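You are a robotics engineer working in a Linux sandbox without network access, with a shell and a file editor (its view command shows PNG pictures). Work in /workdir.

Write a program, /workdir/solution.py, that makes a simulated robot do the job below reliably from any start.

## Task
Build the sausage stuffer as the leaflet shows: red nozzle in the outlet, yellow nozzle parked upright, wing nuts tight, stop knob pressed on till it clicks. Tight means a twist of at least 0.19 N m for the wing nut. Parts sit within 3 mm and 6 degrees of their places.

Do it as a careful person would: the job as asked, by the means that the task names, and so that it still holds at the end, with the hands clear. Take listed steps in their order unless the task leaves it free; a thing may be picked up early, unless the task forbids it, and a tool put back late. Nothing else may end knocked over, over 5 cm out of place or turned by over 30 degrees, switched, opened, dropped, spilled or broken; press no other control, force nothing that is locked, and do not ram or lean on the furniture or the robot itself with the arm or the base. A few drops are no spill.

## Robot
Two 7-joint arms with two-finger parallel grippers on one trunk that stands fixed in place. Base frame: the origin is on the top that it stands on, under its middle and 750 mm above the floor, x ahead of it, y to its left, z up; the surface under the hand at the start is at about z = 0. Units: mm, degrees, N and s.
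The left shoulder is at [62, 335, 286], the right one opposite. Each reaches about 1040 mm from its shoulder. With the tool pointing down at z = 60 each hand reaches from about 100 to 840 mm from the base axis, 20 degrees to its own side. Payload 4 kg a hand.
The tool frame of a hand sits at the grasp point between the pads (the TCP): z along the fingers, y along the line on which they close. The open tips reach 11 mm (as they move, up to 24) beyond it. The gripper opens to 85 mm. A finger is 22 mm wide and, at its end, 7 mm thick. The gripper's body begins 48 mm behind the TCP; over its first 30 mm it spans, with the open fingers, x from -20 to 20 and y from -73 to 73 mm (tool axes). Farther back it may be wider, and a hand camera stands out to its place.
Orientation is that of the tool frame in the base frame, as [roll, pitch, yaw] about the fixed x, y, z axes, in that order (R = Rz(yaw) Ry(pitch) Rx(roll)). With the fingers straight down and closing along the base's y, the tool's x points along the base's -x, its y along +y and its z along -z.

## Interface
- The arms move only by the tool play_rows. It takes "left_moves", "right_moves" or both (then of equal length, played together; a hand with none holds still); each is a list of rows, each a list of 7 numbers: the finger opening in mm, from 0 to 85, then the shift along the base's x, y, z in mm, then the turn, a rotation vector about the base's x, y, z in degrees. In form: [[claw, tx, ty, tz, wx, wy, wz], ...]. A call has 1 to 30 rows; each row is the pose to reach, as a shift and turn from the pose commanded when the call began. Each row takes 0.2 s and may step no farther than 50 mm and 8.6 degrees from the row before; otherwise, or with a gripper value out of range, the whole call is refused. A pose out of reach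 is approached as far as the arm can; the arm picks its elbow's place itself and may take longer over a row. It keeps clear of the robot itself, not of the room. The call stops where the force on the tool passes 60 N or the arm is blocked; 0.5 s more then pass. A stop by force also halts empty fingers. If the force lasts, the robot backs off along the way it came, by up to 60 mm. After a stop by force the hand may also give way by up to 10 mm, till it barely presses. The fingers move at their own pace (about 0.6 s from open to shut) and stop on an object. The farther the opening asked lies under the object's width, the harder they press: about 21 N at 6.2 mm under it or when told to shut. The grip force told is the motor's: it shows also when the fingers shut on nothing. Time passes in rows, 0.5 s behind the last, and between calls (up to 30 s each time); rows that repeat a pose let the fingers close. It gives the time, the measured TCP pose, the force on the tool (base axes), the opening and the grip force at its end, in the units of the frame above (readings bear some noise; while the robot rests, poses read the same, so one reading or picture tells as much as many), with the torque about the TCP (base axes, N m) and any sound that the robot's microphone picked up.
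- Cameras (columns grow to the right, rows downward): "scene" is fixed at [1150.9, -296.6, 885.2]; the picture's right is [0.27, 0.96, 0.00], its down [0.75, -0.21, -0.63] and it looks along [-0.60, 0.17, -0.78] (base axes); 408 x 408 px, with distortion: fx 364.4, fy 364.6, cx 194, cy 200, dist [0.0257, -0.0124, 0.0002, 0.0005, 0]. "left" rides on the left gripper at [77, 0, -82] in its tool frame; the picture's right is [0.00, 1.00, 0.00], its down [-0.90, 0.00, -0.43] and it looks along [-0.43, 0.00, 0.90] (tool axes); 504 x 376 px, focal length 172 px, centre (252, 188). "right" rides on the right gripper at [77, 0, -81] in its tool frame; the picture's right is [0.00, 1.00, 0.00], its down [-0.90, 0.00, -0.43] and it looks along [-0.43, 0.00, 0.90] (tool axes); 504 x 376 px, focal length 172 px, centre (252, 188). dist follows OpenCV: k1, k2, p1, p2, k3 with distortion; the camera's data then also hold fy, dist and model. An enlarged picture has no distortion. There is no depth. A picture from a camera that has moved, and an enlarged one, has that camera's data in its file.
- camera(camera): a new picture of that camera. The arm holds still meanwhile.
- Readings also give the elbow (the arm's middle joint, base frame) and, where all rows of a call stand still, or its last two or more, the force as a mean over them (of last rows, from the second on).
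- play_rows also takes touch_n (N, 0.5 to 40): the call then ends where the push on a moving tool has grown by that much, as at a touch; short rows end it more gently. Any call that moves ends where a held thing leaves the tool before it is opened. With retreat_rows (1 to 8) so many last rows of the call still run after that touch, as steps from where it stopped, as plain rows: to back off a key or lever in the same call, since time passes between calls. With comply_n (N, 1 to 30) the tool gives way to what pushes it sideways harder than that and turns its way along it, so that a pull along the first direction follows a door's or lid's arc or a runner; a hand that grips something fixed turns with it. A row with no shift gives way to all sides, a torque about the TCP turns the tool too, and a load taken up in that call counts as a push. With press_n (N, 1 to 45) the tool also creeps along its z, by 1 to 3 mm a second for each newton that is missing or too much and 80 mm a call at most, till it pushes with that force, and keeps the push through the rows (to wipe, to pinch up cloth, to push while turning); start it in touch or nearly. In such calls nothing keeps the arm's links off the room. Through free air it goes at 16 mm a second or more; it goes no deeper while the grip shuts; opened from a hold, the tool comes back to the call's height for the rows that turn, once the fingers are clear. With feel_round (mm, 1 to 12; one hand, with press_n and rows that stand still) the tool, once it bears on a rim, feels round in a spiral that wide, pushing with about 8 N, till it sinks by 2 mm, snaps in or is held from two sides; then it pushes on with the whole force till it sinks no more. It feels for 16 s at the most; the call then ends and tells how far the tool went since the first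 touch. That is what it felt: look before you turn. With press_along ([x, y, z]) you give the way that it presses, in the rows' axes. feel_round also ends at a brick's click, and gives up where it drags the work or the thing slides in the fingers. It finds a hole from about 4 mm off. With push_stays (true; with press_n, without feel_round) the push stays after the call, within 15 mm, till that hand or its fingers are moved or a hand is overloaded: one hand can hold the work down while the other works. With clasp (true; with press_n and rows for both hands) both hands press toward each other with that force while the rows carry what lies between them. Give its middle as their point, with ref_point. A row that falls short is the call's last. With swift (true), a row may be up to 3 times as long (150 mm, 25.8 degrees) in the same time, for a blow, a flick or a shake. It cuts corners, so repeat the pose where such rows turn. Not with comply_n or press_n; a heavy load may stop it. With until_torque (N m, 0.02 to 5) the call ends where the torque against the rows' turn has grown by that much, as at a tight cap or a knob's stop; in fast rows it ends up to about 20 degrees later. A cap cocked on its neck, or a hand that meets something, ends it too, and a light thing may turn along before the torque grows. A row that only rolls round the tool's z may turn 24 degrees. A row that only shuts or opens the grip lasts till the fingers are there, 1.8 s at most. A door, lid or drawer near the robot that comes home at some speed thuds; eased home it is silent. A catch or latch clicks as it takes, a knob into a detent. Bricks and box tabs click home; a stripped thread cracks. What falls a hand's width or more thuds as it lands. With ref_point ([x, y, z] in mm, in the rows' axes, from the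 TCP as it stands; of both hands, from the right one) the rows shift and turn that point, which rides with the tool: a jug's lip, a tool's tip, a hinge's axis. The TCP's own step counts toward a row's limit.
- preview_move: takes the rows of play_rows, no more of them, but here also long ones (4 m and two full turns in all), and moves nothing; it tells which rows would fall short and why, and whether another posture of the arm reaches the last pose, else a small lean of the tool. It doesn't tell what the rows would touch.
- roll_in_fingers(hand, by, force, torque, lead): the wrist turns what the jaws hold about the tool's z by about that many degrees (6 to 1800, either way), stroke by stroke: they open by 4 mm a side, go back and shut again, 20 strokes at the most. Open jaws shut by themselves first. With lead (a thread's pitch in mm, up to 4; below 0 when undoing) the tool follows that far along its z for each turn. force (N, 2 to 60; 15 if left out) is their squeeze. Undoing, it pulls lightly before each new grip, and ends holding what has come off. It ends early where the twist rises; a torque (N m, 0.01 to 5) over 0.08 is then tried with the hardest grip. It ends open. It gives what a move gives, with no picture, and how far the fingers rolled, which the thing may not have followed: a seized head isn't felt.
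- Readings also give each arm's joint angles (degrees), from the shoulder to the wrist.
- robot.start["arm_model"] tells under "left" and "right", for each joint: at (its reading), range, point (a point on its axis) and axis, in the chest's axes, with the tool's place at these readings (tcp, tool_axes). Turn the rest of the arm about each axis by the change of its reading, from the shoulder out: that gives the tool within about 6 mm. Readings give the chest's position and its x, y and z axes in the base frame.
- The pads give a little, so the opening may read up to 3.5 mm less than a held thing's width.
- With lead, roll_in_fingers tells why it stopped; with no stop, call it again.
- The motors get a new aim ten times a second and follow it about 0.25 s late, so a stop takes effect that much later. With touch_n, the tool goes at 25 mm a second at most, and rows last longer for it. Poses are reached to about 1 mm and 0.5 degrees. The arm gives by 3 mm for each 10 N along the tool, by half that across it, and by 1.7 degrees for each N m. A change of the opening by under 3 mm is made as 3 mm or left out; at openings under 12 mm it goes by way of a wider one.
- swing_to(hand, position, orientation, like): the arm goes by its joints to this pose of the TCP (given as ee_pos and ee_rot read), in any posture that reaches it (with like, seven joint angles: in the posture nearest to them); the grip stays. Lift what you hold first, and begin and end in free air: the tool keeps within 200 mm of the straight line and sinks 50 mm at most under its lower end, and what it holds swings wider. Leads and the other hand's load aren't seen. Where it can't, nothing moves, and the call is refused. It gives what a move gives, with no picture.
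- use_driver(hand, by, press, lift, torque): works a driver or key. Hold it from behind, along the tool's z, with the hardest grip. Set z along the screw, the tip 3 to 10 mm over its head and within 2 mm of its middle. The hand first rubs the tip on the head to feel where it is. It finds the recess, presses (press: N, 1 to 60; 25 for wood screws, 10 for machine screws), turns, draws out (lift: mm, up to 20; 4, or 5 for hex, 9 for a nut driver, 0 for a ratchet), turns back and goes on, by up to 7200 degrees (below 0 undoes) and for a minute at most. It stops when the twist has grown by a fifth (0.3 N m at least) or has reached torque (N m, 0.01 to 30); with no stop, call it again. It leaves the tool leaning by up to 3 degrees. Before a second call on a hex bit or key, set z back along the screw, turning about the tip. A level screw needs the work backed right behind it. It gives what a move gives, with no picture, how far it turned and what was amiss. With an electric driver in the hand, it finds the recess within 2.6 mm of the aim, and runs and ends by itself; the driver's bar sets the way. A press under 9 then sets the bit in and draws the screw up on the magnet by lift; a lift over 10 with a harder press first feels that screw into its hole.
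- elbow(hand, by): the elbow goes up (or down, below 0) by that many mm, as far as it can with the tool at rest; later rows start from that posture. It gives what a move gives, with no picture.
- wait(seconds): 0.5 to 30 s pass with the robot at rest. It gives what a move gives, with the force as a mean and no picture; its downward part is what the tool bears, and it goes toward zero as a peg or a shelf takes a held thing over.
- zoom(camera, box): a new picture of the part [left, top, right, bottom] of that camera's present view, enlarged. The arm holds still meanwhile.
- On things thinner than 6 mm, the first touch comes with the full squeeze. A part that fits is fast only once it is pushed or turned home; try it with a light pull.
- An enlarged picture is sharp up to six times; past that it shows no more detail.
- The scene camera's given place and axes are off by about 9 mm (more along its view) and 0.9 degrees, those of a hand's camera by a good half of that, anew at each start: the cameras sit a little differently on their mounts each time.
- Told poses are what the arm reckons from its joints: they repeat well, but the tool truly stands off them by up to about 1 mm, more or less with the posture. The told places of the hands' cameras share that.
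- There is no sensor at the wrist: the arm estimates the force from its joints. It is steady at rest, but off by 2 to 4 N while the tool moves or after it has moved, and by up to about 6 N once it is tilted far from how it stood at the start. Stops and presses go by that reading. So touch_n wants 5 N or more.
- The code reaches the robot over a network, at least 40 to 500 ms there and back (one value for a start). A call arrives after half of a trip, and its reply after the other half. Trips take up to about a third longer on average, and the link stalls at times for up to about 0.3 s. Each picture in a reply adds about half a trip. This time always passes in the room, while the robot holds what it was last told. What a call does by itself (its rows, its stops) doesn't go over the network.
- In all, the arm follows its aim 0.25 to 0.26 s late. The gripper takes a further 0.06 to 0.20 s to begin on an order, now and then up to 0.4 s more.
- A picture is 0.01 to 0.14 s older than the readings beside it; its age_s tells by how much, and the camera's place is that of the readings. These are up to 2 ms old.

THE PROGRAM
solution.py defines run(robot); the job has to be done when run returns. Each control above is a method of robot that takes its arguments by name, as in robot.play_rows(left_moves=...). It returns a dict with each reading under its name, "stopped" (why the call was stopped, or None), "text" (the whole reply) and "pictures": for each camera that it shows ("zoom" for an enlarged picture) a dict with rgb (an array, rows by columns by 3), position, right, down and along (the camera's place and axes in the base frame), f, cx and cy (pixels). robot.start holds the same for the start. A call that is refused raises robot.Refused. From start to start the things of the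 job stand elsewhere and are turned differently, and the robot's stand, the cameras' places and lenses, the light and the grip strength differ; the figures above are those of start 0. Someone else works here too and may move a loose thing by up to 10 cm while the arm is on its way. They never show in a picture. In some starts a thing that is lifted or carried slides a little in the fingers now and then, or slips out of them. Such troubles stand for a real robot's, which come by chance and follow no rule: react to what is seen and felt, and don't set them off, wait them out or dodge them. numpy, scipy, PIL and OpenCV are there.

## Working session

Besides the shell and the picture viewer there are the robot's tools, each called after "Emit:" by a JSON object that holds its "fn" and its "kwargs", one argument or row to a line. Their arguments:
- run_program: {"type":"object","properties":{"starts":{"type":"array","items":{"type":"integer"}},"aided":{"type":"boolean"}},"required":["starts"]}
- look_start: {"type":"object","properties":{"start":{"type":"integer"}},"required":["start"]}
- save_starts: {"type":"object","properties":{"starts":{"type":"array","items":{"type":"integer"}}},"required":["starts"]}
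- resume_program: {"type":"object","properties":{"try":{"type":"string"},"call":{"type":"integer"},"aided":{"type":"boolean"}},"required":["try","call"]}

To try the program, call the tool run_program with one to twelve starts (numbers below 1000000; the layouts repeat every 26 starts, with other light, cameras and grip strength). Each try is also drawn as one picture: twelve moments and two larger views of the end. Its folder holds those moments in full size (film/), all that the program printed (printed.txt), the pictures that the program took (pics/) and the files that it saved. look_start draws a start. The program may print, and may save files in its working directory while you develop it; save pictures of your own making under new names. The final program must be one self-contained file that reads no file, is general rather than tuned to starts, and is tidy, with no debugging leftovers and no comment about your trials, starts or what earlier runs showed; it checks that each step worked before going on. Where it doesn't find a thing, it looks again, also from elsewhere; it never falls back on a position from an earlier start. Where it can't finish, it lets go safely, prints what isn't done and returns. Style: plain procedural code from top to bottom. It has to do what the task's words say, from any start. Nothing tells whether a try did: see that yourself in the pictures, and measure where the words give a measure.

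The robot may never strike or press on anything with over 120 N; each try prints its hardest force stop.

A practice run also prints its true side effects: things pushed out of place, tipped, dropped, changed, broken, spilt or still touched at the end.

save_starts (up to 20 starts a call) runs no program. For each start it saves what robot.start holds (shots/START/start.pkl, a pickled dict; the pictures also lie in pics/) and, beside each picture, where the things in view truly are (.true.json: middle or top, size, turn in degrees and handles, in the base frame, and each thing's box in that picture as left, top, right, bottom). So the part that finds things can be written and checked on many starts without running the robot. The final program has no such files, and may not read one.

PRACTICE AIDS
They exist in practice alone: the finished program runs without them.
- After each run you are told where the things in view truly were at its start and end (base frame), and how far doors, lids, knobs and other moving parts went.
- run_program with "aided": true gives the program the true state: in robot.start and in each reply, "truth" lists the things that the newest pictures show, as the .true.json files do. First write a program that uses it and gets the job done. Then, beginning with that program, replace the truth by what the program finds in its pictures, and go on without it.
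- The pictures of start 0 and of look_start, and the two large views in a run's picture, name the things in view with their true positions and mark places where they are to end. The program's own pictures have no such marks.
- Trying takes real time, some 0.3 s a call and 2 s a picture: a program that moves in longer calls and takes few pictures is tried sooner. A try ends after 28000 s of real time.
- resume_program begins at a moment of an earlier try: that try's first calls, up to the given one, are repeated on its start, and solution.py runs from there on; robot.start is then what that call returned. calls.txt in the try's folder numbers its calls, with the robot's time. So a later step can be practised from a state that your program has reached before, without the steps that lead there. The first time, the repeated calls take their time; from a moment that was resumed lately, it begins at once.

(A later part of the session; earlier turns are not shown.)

```bash
cd /workdir && cat src/job.py
```

```text
# ---------------------------------------------------------------- the steps of the leaflet

def step(seat, way, stop, beyond, *stations):
    """How a part goes to its seat, all in the bed's frame.

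    It comes from the direction way, and the hand brings it to stop mm from the seat, pushing beyond mm further.
    Each station on the way is (mm from the seat, the thing that it is lined up with, the point looked at, a radius)."""
    return dict(seat=seat, way=way, stop=stop, beyond=beyond, stations=stations)


def rod_steps(kind, height, stop, beyond):
    return {f"{kind} {k}": step(shift(0, y, height), Z, stop, beyond, (ROD_TOP + 5 - height, "bed", (0, y, 204), 30))
            for k, y in ((1, ROD_Y), (2, -ROD_Y))}


STEPS = {
    "gasket": step(shift(z=49), Z, 14.5, 0, (22.5, "bed", (0, 0, 62), 55)),
    "barrel": step(shift(z=55), Z, 0, 2, (15, "bed", (0, 0, 100), 85)),
    "piston": step(shift(z=62.2), Z, 0, 2, (121, "barrel", (0, 0, 215), 75)),
    "head": step(shift(z=169.2), Z, 0, 2, (84, "piston", (0, 0, 240), 85), (31, "bed", (0, 0, 200), 90)),
    **rod_steps("washer", 185.2, 4.5, 0),
    **rod_steps("nut", 189.7, 7.5, 2),
    "knob": step(shift(z=235), Z, 1.3, 2, (17, "piston", (0, 0, 250), 35)),
    "crank": step(shift(-54, 0, 203.2) @ turn(y=-90) @ turn(z=180), -X, 0, 2, (38, "head", (-90, 0, 195), 60)),
    "red nozzle": step(shift(OUTLET_X - 25.2, 0, OUTLET_Z) @ ALONG_X, X, 0, 3, (32, "bed", (105, 0, 35), 55)),
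    "fork": step(shift(92.8, 0, 11), Z, 0, 4, (45, "bed", (92, 0, 60), 50)),
    "yellow nozzle": step(shift(72.5, -60.2, 14), Z, 0, 2, (20, "bed", (72, -60, 50), 55)),
}
NUTS = ("nut 1", "nut 2")
PITCH = 1.4


def seat_of(name):
    return WORLD["bed"]["pose"] @ STEPS[name]["seat"]


def way_of(name):
    return WORLD["bed"]["pose"][:3, :3] @ STEPS[name]["way"]


def depth_of(name):
    """How far a part is from its seat along its way."""
    return (placed(WORLD[name], tools()) - seat_of(name))[:3, 3] @ way_of(name)


def approach(name):
    """The (cost, pose) goals at which the hand may let go of a part, and the shift from them to its first station."""
    stop, first = STEPS[name]["stop"], STEPS[name]["stations"][0][0]
    spins = [(0, spin) for spin in (SPINS if name in NUTS else symmetries(kind_of(name)))]
    if name == "crank":
        spins = [(angle / 15, turn(z=side * angle)) for angle in range(20, 100, 10) for side in (-1, 1)]
    return [(cost, shift(*way_of(name) * stop) @ seat_of(name) @ spin) for cost, spin in spins], way_of(name) * (first - stop)


# ---------------------------------------------------------------- taking and setting down

def confirm(name, hand, reach):
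    """Corrects the pose of a part that lies about by a close look at it. Gives the correction."""
    thing = WORLD[name]
    before, spot = thing["pose"], middle(thing)
    pics = [look(hand, spot, size(thing) + reach)]
    sure = settle(thing, pics, reach)
    if thing["kind"] in ROUND:
        thing["pose"] = spun_like(thing["pose"], before[:3, 0])
    note('confirm', name, p6(inv(before) @ thing['pose']), sure, inbed(thing['pose'])); shot(pics[0], [thing], 'confirm')  # dev
    if sure < 0.55:
        thing["pose"] = before
        if any(norm(spot - other) < 12 for other in STATE["missed at"]):
            STATE["not at"].setdefault(thing["kind"], []).append(spot)
        STATE["missed at"].append(spot)
        forget(name)
        raise Trouble("it is not where it was seen")
    return inv(before) @ thing["pose"]


def take(name, plan):
    """Picks a part up as planned. Tells whether it lay as the plan had it."""
    thing, hand, grip = WORLD[name], plan["hand"], plan["grip"]
    thing["pose"] = plan["pick"]
    STATE["opening"][hand] = grip["opening"]
    note('take', name, hand, 'cost', plan['cost'], 'span', grip['span'], 'lean', angle_between((thing['pose'] @ grip['pose'])[:3, 2], -Z))  # dev
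    travel(hand, thing["pose"] @ grip["pose"] @ shift(z=-50))
    off = confirm(name, hand, 12)
    if norm(off[:3, 3]) > 8 or norm(rotvec(off)) > 8:
        return False
    glide(hand, thing["pose"] @ grip["pose"] @ shift(z=-33))
    if not creep(hand, thing["pose"] @ grip["pose"], 4, 10) and norm((tool(hand) - thing["pose"] @ grip["pose"])[:3, 3]) > 3.5:
        raise Trouble("the open fingers met something")
    confirm(name, hand, 3)
    if norm((tool(hand) - thing["pose"] @ grip["pose"])[:3, 3]) > 0.6:
        glide(hand, thing["pose"] @ grip["pose"])
    off = inv(tool(hand)) @ thing["pose"] @ grip["pose"]
    set_fingers(hand, 0)
    note('width', width(hand), 'off', p6(off), 'F', force(hand))  # dev
    if not max(grip["span"] - 3.5, EMPTY) < width(hand) < grip["span"] + 2.5:
        raise Trouble(f"the fingers shut to {width(hand):.0f} mm on it, not to {grip['span']:.0f}")
    out = way_out(name)
    thing.update(hand=hand, pose=shift(off[0, 3], 0, off[2, 3]) @ inv(grip["pose"]), misfits=0)
    thing.pop("seat", None)
    glide(hand, shift(*out) @ aimed(hand), 10)
    return True


def check_grip(thing):
    """Looks how a part sits in the fingers. Gives that as a grip."""
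    hand, before = thing["hand"], thing["pose"]
    pics = [look(hand, middle(thing), size(thing) + 12)]
    sure = settle_held(thing, pics)
    note('held', thing['kind'], (thing['pose'] - before)[:3, 3], rotvec(thing['pose'] @ inv(before)), sure); shot(pics[0], [thing], 'held')  # dev
    if sure < 0.35:
        thing["pose"] = before
        raise Trouble("it does not show in the fingers as it was taken")
    return grip_on(thing)


def grip_on(thing):
    return dict(pose=inv(thing["pose"]), span=width(thing["hand"]))


def let_go(thing):
    """Opens the fingers and draws the hand back."""
    hand = thing["hand"]
    thing.update(hand=None, pose=placed(thing, tools()))
    STATE["aimed"][hand] = tool(hand)
    set_fingers(hand, width(hand) + 11)
    glide(hand, aimed(hand) @ shift(z=-45), 16)


def rest_goals(thing, ways):
    return [(cost + 3 * k, shift(z=3) @ T) for k, R in enumerate(ways) for cost, T in resting_goals(thing, R)]


def set_down(name, goals):
    """Sets a held part down on the board."""
    thing = WORLD[name]
    hand = thing["hand"]
    put = best_put(hand, thing, grip_on(thing), goals, 25 * Z, 3)
    if not put:
        raise Trouble("there is no place to set it down")
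    travel(hand, shift(z=25) @ put[1] @ inv(thing["pose"]))
    settle_held(thing, [look(hand, middle(thing), size(thing) + 12)])
    glide(hand, shift(z=8) @ put[1] @ inv(thing["pose"]))
    creep(hand, shift(z=-5) @ put[1] @ inv(thing["pose"]), 2, 8)
    note('set down', name, inbed(placed(thing, tools())), inbed(put[1]))  # dev
    let_go(thing)


def way_out(name):
    """The shift that frees a part from its holder or from the stuffer."""
    return way_of(name) * (STEPS[name]["stations"][0][0] + 10 - depth_of(name)) if "seat" in WORLD[name] else 30 * Z


def fetch(name):
    """Moves a part to a free spot; if it can be done, it is stood up on the way."""
    thing = WORLD[name]
    kind = thing["kind"]
    for R in RESTS[kind][0], shift(*-thing["pose"][:3, 3]) @ thing["pose"]:
        goals = rest_goals(thing, [R])
        plan = choose(thing, GRIPS[kind] + SPARE_GRIPS[kind], goals, 25 * Z)
        if plan:
            if take(name, plan):
                set_down(name, goals)
            return
    forget(name)
    raise Trouble(f"no grip on the {kind} is free")


def in_the_way(name):
    """The loose part, if any, that leaves this one or the hand that holds it no room at its place."""
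    thing, (goals, back) = WORLD[name], approach(name)
    ends = [apply(shift(*(back + 22 * way_of(name)) * share) @ seat_of(name), skin(thing["kind"], 6)[0]) for share in (0, 0.5, 1)]
    gaps = [(distance(other["shape"], apply(inv(other["pose"]), np.concatenate(ends))).min(), key)
            for key, other in WORLD.items() if key in STEPS and key != name and "seat" not in other]
    gap, nearest = min(gaps, default=(1e9, None))
    if gap < 8 or (gap < 90 and not any(best_put(hand, thing, grip, goals, back) for grip in GRIPS[thing["kind"]] for hand in HANDS)):
        return nearest
    return None


def pick_up(name):
    """Takes a part so that it can go to its place. Where it can't, room is made first, or the part is fetched."""
    other = in_the_way(name)
    plan = None if other else choose(WORLD[name], GRIPS[kind_of(name)], *approach(name))
    if plan:
        take(name, plan)
    else:
        fetch(other or name)


# ---------------------------------------------------------------- putting a part in its place

def line_up(name, goal, station):
    """Holds a part in line with its seat at a station, by pictures that show both. The goal is in the bed's frame."""
    thing, (clear, onto, focus, radius) = WORLD[name], station
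    hand, target = thing["hand"], WORLD[onto]
    for looks in range(5):
        bed = WORLD["bed"]["pose"]
        offset = apply(bed, apply(target["seat"], apply(inv(STEPS[onto]["seat"]), focus)) - focus if onto in STEPS else [0, 0, 0]) - bed[:3, 3]
        T = shift(*offset + way_of(name) * (clear - STEPS[name]["stop"])) @ bed @ goal
        T = (spun_like(T, placed(thing, tools())[:3, 0]) if looks and thing["kind"] in ROUND + ("nut",) else T) @ inv(thing["pose"])
        miss = (placed(thing, tools()) - T @ thing["pose"])[:3, 3]
        note('  miss', miss, norm(rotvec(tool(hand) @ inv(T))))  # dev
        if looks and norm(np.cross(miss, way_of(name))) < 0.25 + 0.1 * looks and norm(rotvec(tool(hand) @ inv(T))) < 0.7:
            return
        glide(hand, T, 12)
        pics = [look(hand, apply(bed, focus), radius)]
        a, b = thing["pose"], target["pose"]  # dev
        sure = settle_held(thing, pics)
        fit([([target], [0.7, 0.7, 0.25, 0.01, 0.01, 0.25 if radius > 80 else 0.03])], pics, (1.0, 0.6, 0.35, 0.2))
        target["seat"] = inv(WORLD["bed"]["pose"]) @ target["pose"]
        follow_bed()
        note('line', name, 'held', (thing['pose'] - a)[:3, 3], rotvec(thing['pose'] @ inv(a)), sure, onto, (target['pose'] - b)[:3, 3], match(target, pics))  # dev
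        shot(pics[0], [thing, target], 'line')  # dev


def slide(name, depth, beyond):
    """Moves a held part along its way to a depth; where it bears on a rim before that, it feels for the opening."""
    hand, way = WORLD[name]["hand"], way_of(name)
    for feeling in (False, True):
        if feeling:
            play(hand, [aimed(hand)] * 2, press_n=8, feel_round=4, press_along=(-way).tolist())
        rest = depth_of(name) - depth
        creep(hand, shift(*-way * (rest + beyond)) @ aimed(hand), 2 if rest < 50 else 3.5, 10)
        note('slide', name, 'short', depth_of(name) - depth, 'F', force(hand), 'w', width(hand))  # dev
        if depth_of(name) - depth < 2.2:
            return
    raise Trouble(f"it stopped {depth_of(name) - depth:.0f} mm short of its place")


def put_on(name):
    """Brings a held part to its place, lets go, and looks whether it is there."""
    thing, stations = WORLD[name], STEPS[name]["stations"]
    hand = thing["hand"]
    thing["misfits"] += 1
    for arrived in (False, True):
        goals, back = approach(name)
        put = best_put(hand, thing, check_grip(thing) if arrived else grip_on(thing), goals, back, 2)
        if not put:
            thing["misfits"] += 2
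            raise Trouble("it can't go to its place as it sits in the fingers")
        goal = put[1]
        if name in NUTS:
            goal = spun_like(goal, (pointing_down(heading(goal[:3, 3] - SHOULDERS[hand]) + 90) @ thing["pose"])[:3, 0])
        if not arrived:
            travel(hand, shift(*back + 22 * way_of(name)) @ goal @ inv(thing["pose"]))
            check_bed(hand)
    goal = inv(WORLD["bed"]["pose"]) @ goal
    try:
        for station, following in zip(stations, stations[1:] + (None,)):
            line_up(name, goal, station)
            slide(name, *((following[0], 0) if following else (STEPS[name]["stop"], STEPS[name]["beyond"])))
    except Trouble:
        if width(hand) > EMPTY:
            glide(hand, shift(*way_of(name) * (stations[0][0] + 10 - depth_of(name))) @ tool(hand), 8)
        raise
    if name in NUTS:
        roll(hand, 180, 22, press_n=4)
        thing.update(hand=None, pose=placed(thing, tools()))
        see_nut(name, hand)
        return
    if name == "knob":
        thing["clicked"] = press_home(hand, -Z, 24)
    let_go(thing)
    inspect(name, hand)


def press_home(hand, way, push):
    """Pushes firmly along a way. Tells whether a click was heard."""
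    STATE["heard"].clear()
    creep(hand, shift(*way * push) @ aimed(hand), 1.5, push)
    STATE["aimed"][hand] = tool(hand)
    return any("snap" in sound or "click" in sound for sound in STATE["heard"])


def tamp(name, top, push):
    """Presses on the top of a part with shut fingers. Tells whether a click was heard."""
    poses = [shift(*top) @ pointing_down(side) @ shift(z=-tip_reach(0) - 4) for side in range(0, 360, 30)]
    options = [(pose_cost(hand, [T], 0), hand, T) for hand in HANDS for T in poses]
    _, hand, T = best_of((cost + (hand != STATE["active"]), hand, T) for cost, hand, T in options if cost is not None) or (0, None, 0)
    if not hand:
        raise Trouble("no hand gets at its top")
    STATE["opening"][hand] = 0
    travel(hand, T @ shift(z=-12))
    glide(hand, T)
    clicked = press_home(hand, -Z, push)
    glide(hand, T @ shift(z=-40))
    set_fingers(hand, 85)
    inspect(name, hand)
    return clicked


# ---------------------------------------------------------------- looking whether a part is in its place

def go_and_view(point, earlier):
    """Takes a camera to where it sees a point of the stuffer from outside, and from elsewhere than earlier pictures."""
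    outward = (point - WORLD["bed"]["pose"][:3, 3]) * [1, 1, 0]
    options = []
    for hand, side in product(HANDS, range(0, 360, 30)):
        T = shift(*point) @ pointing_down(side) @ shift(80, 0, -115)
        cost = pose_cost(hand, [T], 85)
        if cost is not None:
            alike = sum(np.exp(-angle_between(T[:3, 0], (pic["pose"][:3, 3] - point) * [1, 1, 0]) / 40) for pic in earlier)
            options.append((cost + 5 * alike - T[:3, 0] @ outward / 40 + 0.7 * (hand != STATE["active"]), hand, T))
    if not options:
        raise Trouble("no camera gets a view of it")
    _, hand, T = best_of(options)
    STATE["opening"][hand] = 85
    travel(hand, T)
    check_bed(hand)
    return hand


def misplacement(name):
    """How far, in mm and degrees, a part is from its seat."""
    thing = WORLD[name]
    seat = min((seat_of(name) @ spin for spin in symmetries(thing["kind"])), key=lambda T: norm(rotvec(inv(T) @ thing["pose"])))
    if thing["kind"] in ROUND + ("nut",):
        seat = spun_like(seat, thing["pose"][:3, 0])
    return norm(middle(thing) - apply(seat, np.mean(bounds(thing), axis=0))), norm(rotvec(inv(seat) @ thing["pose"]))


def fit_on_way(name, pics):
    """Fits a part that should be at its seat, or on the way there, to pictures. Gives the match."""
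    thing, way, seat = WORLD[name], way_of(name), seat_of(name)
    options, last = [], thing["pose"]
    starts = [(0.04, spun_like(seat, last[:3, 0]) if thing["kind"] in ROUND + ("nut",) else seat, 3, 3), (0.0, last, 16, 3)]
    if name == "crank":
        starts += [(0.0, seat @ turn(z=angle), 10, 20) for angle in (-80, -40, 0, 40, 80)]
    for bonus, thing["pose"], reach, swing in starts:
        if not options or best_fit(thing, pics, options) < 0.9:
            narrow_down(thing, pics, reach, (way,), None, way, swing if name == "crank" else 0)
            fit([([thing], [1.2, 1.2, 1.2, 1.5, 1.5, 1.5])], pics, (1.2, 0.7, 0.4, 0.25))
            options.append((bonus, thing["pose"]))
    return best_fit(thing, pics, options)


def inspect(name, hand):
    """Looks, if need be from several sides, where a part has come to sit, and marks it as done if that is its place."""
    thing, pics = WORLD[name], []
    for looks in range(3):
        point = apply(seat_of(name), np.mean(bounds(thing), axis=0))
        if looks:
            thing["seat"] = inv(WORLD["bed"]["pose"]) @ thing["pose"]
            hand = go_and_view(point, pics)
        pics.append(look(hand, point, size(thing) + 14))
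        sure = fit_on_way(name, pics[-1:] if looks < 2 else pics[1:])
        gap, tilt = misplacement(name)
        note('inspect', name, sure, 'gap', gap, 'tilt', tilt, inbed(thing['pose'])); shot(pics[-1], [thing], 'inspect')  # dev
        thing["done"] = sure > 0.6 and gap < 2.6 and tilt < 5
        if thing["done"] or (looks and sure > 0.85):
            break
    if sure < 0.45:
        forget(name)
        raise Trouble("it does not show where it was put")
    thing["seat"] = inv(WORLD["bed"]["pose"]) @ thing["pose"]
    if not thing["done"]:
        raise Trouble(f"it sits {gap:.1f} mm and {tilt:.0f} degrees off its place")


# ---------------------------------------------------------------- the wing nuts

def roll(hand, angle, step, **options):
    """Turns the tool about its own z. Tells whether it went all the way."""
    count = int(np.ceil(abs(angle) / step))
    return play(hand, [aimed(hand) @ turn(z=angle * k / count) for k in range(1, count + 1)], **options)


def see_nut(name, hand):
    """Looks how high a nut is on its rod and where its wings point."""
    nut = WORLD[name]
    pics = [look(hand, middle(nut), 28)]
    start, options = nut["pose"], []
    for reach, swing in ((3, 40), (9, 90)):
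        if not options or best_fit(nut, pics, options) < 0.8:
            nut["pose"] = start
            narrow_down(nut, pics, reach, (Z,), None, Z, swing)
            fit([([nut], [0.6, 0.6, 1, 0.3, 0.3, 3])], pics, (0.8, 0.4, 0.25, 0.15))
            options.append((0.0, nut["pose"]))
    sure = best_fit(nut, pics, options)
    note('nut', name, inbed(nut['pose']), sure)  # dev
    if sure < 0.8: shot(pics[0], [nut], 'nut')  # dev
    nut["pose"] = shift(*nut["pose"][:3, 3]) @ turn(z=heading(nut["pose"][:3, 0]))
    nut["seat"] = inv(WORLD["bed"]["pose"]) @ nut["pose"]
    if sure < 0.5:
        forget(name)
        raise Trouble("it does not show on its rod")


def nut_grip(name, hand):
    """The tool pose that takes a nut between its wings with the wrist wound back, and the turn that is then at hand."""
    T = WORLD[name]["pose"]
    outward = heading(T[:3, 3] - SHOULDERS[hand])
    wound = (heading(T[:3, 1]) - outward + 20) % 180 - 20
    return shift(*T[:3, 3] + Z * (4 + tip_reach(18))) @ pointing_down(outward + wound), wound + 90


def reach_nut(name):
    """Brings a hand over a nut on its rod, unless it is there. Gives that hand."""
    hand = min(HANDS, key=lambda hand: strain(hand, nut_grip(name, hand)[0]) + (hand != STATE["active"]) * (strain(
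        STATE["active"] or hand, nut_grip(name, STATE["active"] or hand)[0]) < 0.9))
    if norm((tool(hand) - nut_grip(name, hand)[0])[:3, 3]) > 8:
        leave_nut()
        STATE["opening"][hand] = 44
        travel(hand, nut_grip(name, hand)[0] @ shift(z=-35))
        see_nut(name, hand)
    return hand


def leave_nut():
    hand = STATE["active"]
    if hand and STATE["opening"][hand] == 0:
        set_fingers(hand, 44)
        glide(hand, aimed(hand) @ shift(z=-45))


def stroke(name, step):
    """Takes a new grip on a nut and turns it, by step degrees a row. Gives its advance and whether its twist held the hand up."""
    nut, hand = WORLD[name], reach_nut(name)
    grip, angle = nut_grip(name, hand)
    outward = heading(grip[:3, 3] - SHOULDERS[hand])
    above = shift(z=max(grip[2, 3] + 14 - aimed(hand)[2, 3], 0)) @ aimed(hand)
    back = (heading(above[:3, 0]) - outward + 160) % 360 - 160 - (angle - 90)
    rows = [aimed(hand), above] + [above @ turn(z=share * back) for share in np.linspace(0, 1, int(abs(back) / 22) + 2)[1:]]
    rows += [shift(z=14) @ grip, shift(z=5) @ grip, grip, grip, grip]
    if not play(hand, rows, [44] * (len(rows) - 1) + [0]) or not 15 < width(hand) < 20.5:
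        raise Trouble(f"the fingers did not get round it; they stand at {width(hand):.0f} mm")
    start, before = tool(hand), heading(nut["pose"][:3, 0])
    pressed = dict(press_n=4) if depth_of(name) > 6 else {}
    held_up = not roll(hand, min(angle, 30 * step), step, until_torque=0.6, **pressed)
    turned = -heading((tool(hand) @ inv(start))[:3, 0]) % 360
    turned = max(turned - 360 * (turned > 300) - 20 * held_up, 0)
    nut["pose"] = shift(z=-turned / 360 * PITCH) @ nut["pose"] @ turn(z=-turned)
    see_nut(name, hand)
    advance = turned + wrap(2 * (before - turned - heading(nut["pose"][:3, 0]))) / 2
    note('stroke', name, 'turned', turned, 'advance', advance, held_up, 'depth', depth_of(name), 'T', STATE['reading'][hand + '_torque'])  # dev
    return advance, held_up


def run_down(name):
    """Screws a nut down its rod till it is near its washer."""
    depths = [depth_of(name)]
    while depths[-1] > 1.3:
        held_up = stroke(name, 22)[1]
        depths.append(depth_of(name))
        if held_up and depths[-1] < 2.4:
            break
        if len(depths) > 5 and depths[-6] - depths[-1] < 1:
            raise Trouble(f"it turns no further down its rod, {depths[-1]:.1f} mm over its place")
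    WORLD[name]["done"] = True


def tighten():
    """Tightens the nuts in turn, till each holds the hand up at once."""
    firm = 0
    for name in NUTS[::-1] * 8:
        advance, held_up = stroke(name, 6)
        firm = firm + 1 if held_up and advance < 45 and depth_of(name) < 2.4 else 0
        if firm == 2:
            leave_nut()
            return
    raise Trouble("the wing nuts do not get tight")


# ---------------------------------------------------------------- the job

def recover():
    """Takes stock after a mishap, and draws an empty hand back from whatever it is at."""
    ask("wait", seconds=0.5)
    for hand in HANDS:
        STATE["aimed"][hand] = tool(hand)
        thing = load(hand)
        if thing and width(hand) < EMPTY:
            forget(next(name for name in WORLD if WORLD[name] is thing))
        if hand == STATE["active"] and not load(hand):
            if STATE["opening"][hand] == 0:
                set_fingers(hand, width(hand) + 14)
            if clearances(hand, [tool(hand)], width(hand)).min() < 12:
                glide(hand, aimed(hand) @ shift(z=-40), 16)


def keep_at(what, action, tries):
    """Repeats an action till it tells that it is through; after a mishap it goes on from how things then stand."""
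    for _ in range(tries):
        try:
            while not action():
                pass
            return
        except Trouble as trouble:
            print(f"{what}: {trouble}")
            recover()
    raise Trouble(f"gave up on the {what}")


def advance(name):
    """Does what is next for a part. Tells whether it is in its place."""
    thing = WORLD.get(name)
    STATE["moves"] += 1
    if STATE["moves"] > 12:
        STATE["moves"] = 0
        raise Trouble("there is no headway with it")
    held = next((key for key in WORLD if WORLD[key]["hand"]), None)
    if held == name and thing["misfits"] < 3:
        put_on(name)
    elif held:
        set_down(held, rest_goals(WORLD[held], RESTS[kind_of(held)][:3]))
    elif not thing or STATE["last seen"]:
        search(next(iter(STATE["last seen"]), name))
    elif name == "knob" and "seat" in thing and not thing.get("clicked") and thing["misfits"] < 4:
        thing["misfits"] += 1
        thing["clicked"] = tamp(name, apply(thing["pose"], 28 * Z), 20 + 3 * thing["misfits"])
    elif thing.get("done"):
        return True
    elif name in NUTS and "seat" in thing:
        run_down(name)
    else:
        pick_up(name)
    return False


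def mount(name):
    STATE["moves"] = 0
    keep_at(name, lambda: advance(name), 8)
    if name == NUTS[0]:
        leave_nut()


def clear_hands():
    """Sets down what is still held and parks both hands."""
    for name in [name for name in WORLD if WORLD[name]["hand"]]:
        set_down(name, rest_goals(WORLD[name], RESTS[kind_of(name)]))
    if STATE["active"]:
        park(STATE["active"])
    return True


def run(robot):
    to_do = list(STEPS)
    to_do.insert(to_do.index("knob"), "tightening")
    try:
        wake(robot)
        keep_at("survey", lambda: explore() or True, 3)
        while to_do:
            if to_do[0] == "tightening":
                if not WORLD.get("knob", {}).get("seat") is not None:  # dev
                    keep_at("tightening", lambda: tighten() or True, 3)
            else:
                mount(to_do[0])
            to_do.pop(0)
    except Trouble as trouble:
        print(f"Stopped: {trouble}. Not done: {', '.join(to_do)}.")
    try:
        keep_at("last move", clear_hands, 3)
    except Trouble as trouble:
        print(f"The hands are not clear: {trouble}.")
```

```bash
cd /workdir && cat src/arm.py src/grip.py
```

```text
# ---------------------------------------------------------------- talking to the robot

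STATE = {"opening": {"left": 85.0, "right": 85.0}, "aimed": {}, "mount": {}, "active": None, "heard": [],
         "last seen": {}, "missed at": [], "not at": {}}
SHOULDERS = {"left": np.array([62.0, 332, 286]), "right": np.array([62.0, -332, 286])}
UPPER_ARM, FOREARM, HAND_LENGTH = 420.8, 314.3, 309.5
EMPTY = 1.0  # fingers that shut to less than this hold nothing
TRUNK = [tube(0, 50, 0, 30), tube(0, 22, 0, 900)] + [tube(0, 52, 0, 420, shift(*at[:2])) for at in SHOULDERS.values()]


class Trouble(Exception):
    """A step went wrong; the text says what was seen or felt."""


def ask(name, **arguments):
    try:
        reply = getattr(STATE["robot"], name)(**arguments)
    except STATE["robot"].Refused as refusal:
        raise Trouble(f"{name} was refused: {refusal}")
    if "left_ee_pos" in reply:
        STATE["reading"] = reply
    STATE["heard"] += [line for line in reply["text"].splitlines() if line.startswith("heard")]
    return reply


def tool(hand):
    T = shift(*STATE["reading"][hand + "_ee_pos"])
    T[:3, :3] = Rotation.from_euler("xyz", STATE["reading"][hand + "_ee_rot"], degrees=True).as_matrix()
    return T


def tools():
    return {hand: tool(hand) for hand in HANDS}


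def width(hand):
    return STATE["reading"][hand + "_width"]


def force(hand):
    return np.array(STATE["reading"][hand + "_wrist_force"])


def load(hand):
    return next((thing for thing in WORLD.values() if thing["hand"] == hand), None)


def as_picture(camera, shot):
    told = shift(*shot["position"])
    u, _, v = np.linalg.svd(np.column_stack([shot["right"], shot["down"], shot["along"]]))
    told[:3, :3] = u @ v
    return dict(camera=camera, rgb=np.asarray(shot["rgb"]), told=told, pose=told @ CAMERAS[camera]["pose"], f=shot["f"],
                centre=np.array([shot["cx"], shot["cy"]]) - 0.5, tools=tools(),
                widths={hand: width(hand) for hand in HANDS}, blurred={}, edges={}, colours={})


def look(hand, point, radius):
    """An enlarged picture, by a hand's camera, of what lies within radius of a base point."""
    mount, f, centre, size = STATE["mount"][hand]
    local = apply(inv(tool(hand) @ mount @ CAMERAS[hand]["pose"]), point)
    depth = max(local[2], 30)
    half = np.clip(radius * f / depth * np.hypot(1, norm(local[:2]) / depth), size[1] / 12, size[1] / 2) * size / size[1]
    middle = np.clip(local[:2] / depth * f + centre, half, size - half)
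    frame = [int(round(value)) for value in np.r_[middle - half, middle + half]]
    return as_picture(hand, ask("zoom", camera=hand, box=frame)["pictures"]["zoom"])


def aimed(hand):
    """The pose that the hand is told to hold, from which rows are counted."""
    return STATE["aimed"].setdefault(hand, tool(hand))


def play(hand, poses, opening=None, **options):
    """Plays tool poses as rows, with one finger opening or one for each. Tells whether all of them were played."""
    openings = np.broadcast_to(STATE["opening"][hand] if opening is None else np.clip(opening, 0, 85), len(poses))
    for first in range(0, len(poses), 30):
        chunk, now = poses[first:first + 30], aimed(hand)
        rows = [[float(value) for value in (claw, *(T - now)[:3, 3], *rotvec(T @ inv(now)))]
                for claw, T in zip(openings[first:], chunk)]
        reply = ask("play_rows", **{hand + "_moves": rows}, **options)
        whole = not reply["stopped"] and "out of reach" not in reply["text"]
        STATE["opening"][hand] = rows[-1][0]
        STATE["aimed"][hand] = chunk[-1] if whole and "press_n" not in options else tool(hand)
        if load(hand) and (width(hand) < EMPTY or "left the" in (reply["stopped"] or "")):
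            raise Trouble("it slipped out of the fingers")
        if not whole:
            return False
    return True


def trust_reading(hand):
    """In free air the hand is where it is told to be, but for a scatter that is averaged out."""
    far = norm((tool(hand) - aimed(hand))[:3, 3]) > 1.4
    STATE["aimed"][hand] = straight(aimed(hand), tool(hand))(0.8 if far else 0.3)


def set_fingers(hand, opening):
    play(hand, [aimed(hand)] * 2, opening)


# ---------------------------------------------------------------- where an arm can go

def pointing_down(camera_side):
    """Tool axes with the fingers straight down and the camera toward the heading camera_side."""
    return turn(z=camera_side) @ turn(x=180)


def arm_joints(hand, T):
    """Elbow and wrist for a tool pose, with the elbow up, and the arm's stretch."""
    wrist = T[:3, 3] - HAND_LENGTH * T[:3, 2]
    way = wrist - SHOULDERS[hand]
    stretch = norm(way)
    along = np.clip((UPPER_ARM ** 2 + stretch ** 2 - FOREARM ** 2) / (2 * stretch), 0, UPPER_ARM)
    up = unit(Z - way * way[2] / stretch ** 2)
    return SHOULDERS[hand] + way / stretch * along + up * np.sqrt(UPPER_ARM ** 2 - along ** 2), wrist, stretch


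def strain(hand, T):
    """How near a tool pose takes the arm to its limits: 0 is easy, over 1 is out of reach."""
    elbow, wrist, stretch = arm_joints(hand, T)
    bend = angle_between(wrist - elbow, T[:3, 2])
    hinge = np.cross(wrist - elbow, T[:3, 2])
    roll = abs(heading([-T[:3, 1] @ hinge, T[:3, 0] @ hinge]))
    sideways = abs(heading(wrist - SHOULDERS[hand]))
    return max(0, (stretch - 660) / 66, (360 - stretch) / 90, (260 - norm((wrist - SHOULDERS[hand])[:2])) / 90,
               (bend - 90) / 22, (30 - bend) / 20, (roll - 110) / 50, (sideways - 90) / 25)


def clearances(hand, poses, opening, skip=(), carried=None):
    """How far the hand, its forearm and what it carries stay from each thing, at these tool poses."""
    points = hand_points(round(opening))
    if carried:
        points = np.vstack([points, np.insert(apply(carried["pose"], skin(carried["kind"], 6)[0]), 3, 0, axis=1)])
    cloud = [np.column_stack([apply(T, points[:, :3]), points[:, 3]]) for T in poses]
    cloud += [np.insert(np.linspace(*arm_joints(hand, T)[:2], 8), 3, 65, axis=1) for T in poses]
    cloud = np.concatenate(cloud)
    places, room = cloud[:, :3], cloud[:, 3]
    reach = room + 25
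    found = [(places[:, 2] - room).min(), 25.0]
    low = places[:, 2] - reach < 280
    near = (norm(places[:, :2] - [40, 0]) < 450) & (places[:, 0] - reach < 115)
    if near.any():
        found[1] = (distance(TRUNK, places[near]) - room[near]).min()
    places, room, reach = places[low], room[low], reach[low]
    for thing in WORLD.values():
        if not thing["hand"] and not any(thing is other for other in skip):
            ends = corners(thing["shape"], thing["pose"])
            near = places[:, 2] - reach < ends[:, 2].max()
            near[near] = (np.abs(places[near, :2] - (ends.max(0) + ends.min(0))[:2] / 2) - reach[near, None]
                          < np.ptp(ends, axis=0)[:2] / 2).all(1)
            if near.any():
                found.append((distance(thing["shape"], apply(inv(thing["pose"]), places[near])) - room[near]).min())
    return np.minimum(found, 25)


# ---------------------------------------------------------------- paths

def straight(A, B):
    """The straight way from one pose to another, as a function of the share gone."""
    spin = rotvec(B @ inv(A))
    return lambda s: shift(*(B - A)[:3, 3] * s) @ about(A[:3, 3], turn(*spin * s)) @ A


def swung(hand, A, B):
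    """A way from one pose to another that keeps off the shoulder and doesn't wind the wrist past its stop."""
    def split(T):
        lean = tip_onto(-Z, T[:3, 2])
        side = heading(arm_joints(hand, T)[1] - SHOULDERS[hand])
        return np.r_[T[:3, 3], rotvec(lean), side + wrap(heading((inv(lean) @ T)[:3, 0]) - side)]

    def join(s):
        state = a + (b - a) * s
        outward = (state[:3] - SHOULDERS[hand]) * [1, 1, 0]
        place = state[:3] + unit(outward) * max(least - norm(outward), 0)
        return shift(*place) @ turn(*state[3:6]) @ pointing_down(state[6])

    a, b = split(A), split(B)
    least = min(300, *(norm((T[:3, 3] - SHOULDERS[hand])[:2]) for T in (A, B)))
    return join


def extent(way):
    """Length in mm and turn in degrees of a way."""
    poses = [way(s) for s in np.linspace(0, 1, 7)]
    steps = [(norm((B - A)[:3, 3]), norm(rotvec(B @ inv(A)))) for A, B in zip(poses, poses[1:])]
    return np.max(steps, axis=0) * 6


def spaced(way, step, spin=7.5):
    count = max(1, int(np.ceil((extent(way) / [step, spin]).max())))
    return [way(k / count) for k in range(1, count + 1)]


def eased(way, step=44):
    """Rows along a way that start and end gently."""
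    need = (extent(way) / [step, 7.4]).max()
    if need < 0.005:
        return []
    for count in range(1, 200):
        speeds = np.minimum(np.minimum(np.arange(1, count + 1), np.arange(count, 0, -1)) / 3, 1)
        if speeds.sum() >= need:
            return [way(s) for s in np.cumsum(speeds) / speeds.sum()]


def raised(hand, T, height):
    """The pose over T at least at that height, moved toward or off the shoulder till the arm reaches it."""
    T = shift(z=max(height - T[2, 3], 0)) @ T
    inward = unit((SHOULDERS[hand] - arm_joints(hand, T)[1]) * [1, 1, 0])
    pulls = (shift(*inward * k * way) @ T for k in range(0, 300, 10) for way in (1, -1))
    return next((pose for pose in pulls if strain(hand, pose) < 0.9), T)


def route(hand, goal):
    """The lowest clear way to a tool pose: up, across and down, with a step aside at either end if need be."""
    start, carried = aimed(hand), load(hand)
    opening = width(hand) if carried else STATE["opening"][hand]

    def clear(poses):
        return clearances(hand, poses, opening, carried=carried).min()

    def open_above(T, need):
        """A pose near T from which the way up is clear."""
        steps = [np.zeros(3)] + [-T[:3, 2] * back for back in (60, 130, 220)]
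        steps += [apply(turn(z=side), [reach, 0, 10]) for reach in (25, 55, 90) for side in range(0, 360, 45)]
        best = (-1e9, T)
        for pose in (shift(*step) @ T for step in steps):
            if best[0] < need and strain(hand, pose) <= max(1, strain(hand, T)):
                poses = spaced(straight(T, pose), 12) + spaced(straight(pose, raised(hand, pose, 290)), 18)
                best = max(best, (clear(poses), pose), key=lambda option: option[0])
        return best[1]

    need_up, need_down = (min(clear([T]) - 1.5, 6) for T in (start, goal))
    best = (-1e9, None)
    for aside in (False, True):
        first, last = (open_above(start, need_up), open_above(goal, need_down)) if aside else (start, goal)
        for height in np.arange(min(first[2, 3], last[2, 3]), 520, 25):
            A, B = (raised(hand, T, height) if height > T[2, 3] else T for T in (first, last))
            ways = straight(start, first), straight(first, A), swung(hand, A, B), straight(B, last), straight(last, goal)
            leave, up, across, down, enter = (spaced(way, 18, 10) for way in ways)
            if max(strain(hand, T) for T in up + across + down) > max(1.05, strain(hand, start)):
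                continue
            need = 20 if norm((B - A)[:3, 3]) > 40 or extent(ways[2])[1] > 20 else min(need_up, need_down)
            spare = clear(across[::4]) - need
            if spare > -19:
                ends = 3 * min(clear(leave + up) - need_up, clear(down + enter) - need_down)
                spare = min(clear(across) - need, ends)
            if spare >= 0:
                return ways
            if spare > best[0]:
                best = spare, ways
    if best[0] < -14:
        raise Trouble(f"the {hand} hand has no clear way")
    return best[1]


def parked(hand):
    side = 1 if hand == "left" else -1
    return shift(320, 450 * side, 410) @ pointing_down(20 * side)


def unwind(hand):
    """Lifts a hand and swings the arm into its plain posture, elbow up, at its parking place."""
    glide(hand, raised(hand, aimed(hand), 400), 40)
    T = parked(hand)
    ask("swing_to", hand=hand, position=T[:3, 3].tolist(), like=[0, 10, 0, 90, 0, 80, 0],
        orientation=Rotation.from_matrix(T[:3, :3]).as_euler("xyz", degrees=True).tolist())
    STATE["aimed"][hand] = tool(hand)


def park(hand):
    STATE["active"] = hand
    travel(hand, parked(hand))
    STATE["active"] = None


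def travel(hand, goal):
    """Takes a hand through free air to a pose; the other hand is parked first."""
    if STATE["active"] not in (None, hand):
        park(STATE["active"])
    STATE["active"] = hand
    for _ in range(3):
        legs = [eased(way, 34 if load(hand) else 44) for way in route(hand, goal)]
        whole = sum(legs, [])
        for rows in [whole] if len(whole) < 30 else legs:
            if rows and not play(hand, rows + rows[-1:]):
                break
        if STATE["reading"]["stopped"]:
            raise Trouble(f"the {hand} hand was stopped on its way: {STATE['reading']['stopped']}")
        trust_reading(hand)
        if norm((tool(hand) - goal)[:3, 3]) < 4 and norm(rotvec(tool(hand) @ inv(goal))) < 2:
            return
    raise Trouble(f"the {hand} hand fell short of its aim")


def glide(hand, goal, step=25):
    """A short straight move through free air."""
    if play(hand, eased(straight(aimed(hand), goal), step) + [goal]):
        trust_reading(hand)


def creep(hand, goal, step, push):
    """A slow straight move that ends early where the push on the tool grows by push newtons. Tells whether it arrived."""
    for _ in range(4):
        before = tool(hand)
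        if play(hand, spaced(straight(aimed(hand), goal), step, 3), touch_n=push):
            return True
        if norm((tool(hand) - before)[:3, 3]) < 0.6:
            break
    return False


# ---------------------------------------------------------------- choosing grips

SPINS = [turn(z=angle) for angle in range(0, 360, 15)]
HALF_TURNS = [np.eye(4), turn(z=180)]
LEANS = (0, 15, 30, 45, 60)
BOTH_WAYS = (0, 15, -15, 30, -30, 45, -45)


def grips(point, approach, closing, span, bite, tilts=(0,), spare=14, cost=0.0):
    """Grips that pinch span mm at a point of a part, the tips going bite mm past it, tilted about the closing line."""
    frame = shift(*point)
    frame[:3, :3] = np.column_stack([np.cross(closing, approach), closing, approach])
    return [dict(pose=frame @ turn(y=tilt) @ shift(z=bite - tip_reach(span)) @ flip, span=span,
                 opening=min(span + spare, 85), cost=cost + abs(tilt) / 25)
            for tilt in tilts for flip in HALF_TURNS]


GRIPS = {  # those with which a part can go to its place
    "gasket": grips((0, 40, 3), -Z, Y, 7, 2.4, (0,), 17),
    "barrel": grips((0, 0, 105), -Z, Y, 80, 10, LEANS),
    "piston": grips((0, 0, 170), -Z, Y, 11.8, 13, LEANS, 22),
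    "head": grips((0, 0, 40), -Z, Y, 42, 12, BOTH_WAYS),
    "washer": grips((0, 0, 2), -Z, Y, 23, 4.5) + grips((0, 0, 2), -Z, Y, 23, 1.6, cost=3),
    "nut": grips((0, 0, 6), -Z, X, 18, 4.5, (0,), 14) + grips((0, 0, 6), -Z, X, 18, 4.5, (0,), 7, 1),
    "knob": grips((0, 0, 12), -Z, Y, 26, 4, LEANS),
    "crank": [grip for roll in (0, 12, -12, 180, 168, 192) for grip in grips(
        (0, 0, 10), apply(turn(z=roll), Y), apply(turn(z=roll), X), 26, 5.5, (0, 15, -15, 30, -30), 12, (roll % 180 > 0) / 3)],
    "red nozzle": grips((0, 0, 62), -X, Y, 21.6, 7, BOTH_WAYS),
    "fork": grips((0, 0, 60), -Z, Y, 26, 9, BOTH_WAYS),
    "yellow nozzle": grips((0, 0, 102), -Z, Y, 13, 12, LEANS, 20),
}
SPARE_GRIPS = {  # further ones, to fetch a part nearer or to stand it up
    "gasket": grips((0, 40, 3), -Z, Y, 7, -1, (15, -15, 30, -30), 18),
    "barrel": grips((0, 0, 70), -Z, Y, 80, 8, (45, 60, 90)) + grips((0, 39, 110), -Z, Y, 2.4, 12, BOTH_WAYS, 22, 1),
    "piston": grips((0, 0, 80), -Z, Y, 11.8, 9, (45, 60, 75, 100), 22),
    "head": [],
    "washer": grips((0, 0, 2), -Z, Y, 23, 0, (15, 30)),
    "nut": grips((0, 0, 7), -Z, X, 18, 3, (15, -15, 30, -30, 45, -45, 60, -60))
    + [grip for y in (14, -14) for grip in grips((0, y, 17), -Z, X, 4, 3, (0, 20, -20, 40, -40, 60, -60), 12, 1)]
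    + [grip for roll in (22, -22) for grip in grips((0, 0, 12.5), -Z, apply(turn(z=roll), Y), 36.7, 3.5, (45, -45), 12, 1)
       + grips((0, 0, 15), -Z, apply(turn(z=roll), Y), 36.7, 8.3, (90, -90), 12, 1)],
    "knob": grips((0, 0, 12), -Z, Y, 26, 4, (90, 135)),
    "crank": [grip for side in (Y, -Y) for grip in grips((50, 0, 26), side, Z, 5.5, 5, BOTH_WAYS, 16, 1)],
    "red nozzle": [],
    "fork": grips((0, 0, 35), -Z, Y, 48, 1.5, (90, -90)),
    "yellow nozzle": grips((0, 0, 72), -Z, Y, 13, 5, (45, 60, 75, 97), 20),
}


def symmetries(kind):
    return SPINS if kind in ROUND else HALF_TURNS if kind in ("nut", "fork") else [np.eye(4)]


def middle(thing):
    return apply(placed(thing, tools()), np.mean(bounds(thing), axis=0))


def spun_like(T, side):
    """The pose T, spun about its own z till its x comes as near as it can to the direction side."""
    return T @ turn(z=heading(side @ T[:3, :2]))


def pose_cost(hand, poses, opening, skip=(), slack=0.0):
    """How unwelcome a set of tool poses is: for strain, lean and things nearby. None where they can't be taken."""
    lean = angle_between(poses[0][:3, 2], -Z)
    worst = max(strain(hand, T) for T in poses) if lean < 66 else 2
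    if worst > 1:
        return None
    room = clearances(hand, poses, opening, skip)
    if room.min() < -slack:
        return None
    return 2 * worst ** 2 + (lean / 35) ** 2 + 2 * np.exp(-room / 5).sum()


def best_of(options):
    return min((option for option in options if option[0] is not None), key=lambda option: option[0], default=None)


def best_pick(hand, thing, grip):
    """The cost of taking a thing with a grip, and the thing's pose (spun by its symmetry) that it is best taken at."""
    base = spun_like(thing["pose"], Z) if thing["kind"] in ROUND else thing["pose"]
    poses = [base @ spin for spin in symmetries(thing["kind"])]
    return best_of((pose_cost(hand, [T @ grip["pose"] @ shift(z=back) for back in (0, -20, -45)], grip["opening"]), T)
                   for T in poses)


def best_put(hand, thing, grip, goals, back, slack=0.0):
    """The cost of setting a thing down with a grip, coming from back, and the best of the (cost, pose) goals for that."""
    costs = [pose_cost(hand, [shift(*back * s) @ T @ grip["pose"] for s in (0, 0.5, 1)], grip["span"] + 8, [thing], slack)
             for _, T in goals]
    return best_of((cost + extra, T) for cost, (extra, T) in zip(costs, goals) if cost is not None)


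def choose(thing, allowed, goals, back):
    """The hand, grip and pick pose with which a thing is best taken to one of the goals; None if there is none."""
    best = None
    for grip, hand in product(sorted(allowed, key=lambda grip: grip["cost"]), HANDS):
        cost = grip["cost"] + (0.3 if STATE["active"] not in (None, hand) else 0)
        if best and cost > best["cost"] - 0.5:
            continue
        pick = best_pick(hand, thing, grip)
        put = pick and best_put(hand, thing, grip, goals, back)
        if put and (not best or cost + pick[0] + put[0] < best["cost"]):
            best = dict(cost=cost + pick[0] + put[0], hand=hand, grip=grip, pick=pick[1])
    return best


def free_spots(thing):
    """Up to three places on the board where a thing can be set down: within easy reach, and off the stuffer's own ways."""
    radius = min(size(thing), 60)
    places = board_plane(-radius, 25).reshape(-1, 3)
    room = np.min([distance(other["shape"], apply(inv(other["pose"]), places + height * Z)) for height in (8, 70)
                   for other in WORLD.values() if other is not thing and other["kind"] != "board"], axis=0) - radius
    reach = np.max([abs(norm((places - SHOULDERS[hand])[:, :2]) - 480) for hand in HANDS], axis=0)
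    u, v, _ = apply(inv(WORLD["bed"]["pose"]), places).T
    lane = ramp(np.hypot(u - np.clip(u, -60, 200), v), 150, 90)
    cost = np.where(room > 12, reach / 60 + 6 * np.exp(-room / 25) + 6 * lane, np.inf)
    spots = []
    while len(spots) < 3 and np.isfinite(cost.min()):
        spots.append(places[np.argmin(cost)])
        cost[norm(places - spots[-1]) < 90] = np.inf
    return spots


def resting_goals(thing, R):
    """Goals that have a thing at rest on a free spot, turned by R and then to any side."""
    kind = thing["kind"]
    return [(k / 4, resting(kind, spin @ R, spot, floor_under(spot)))
            for k, spot in enumerate(free_spots(thing)) for spin in SPINS[::2]]
```

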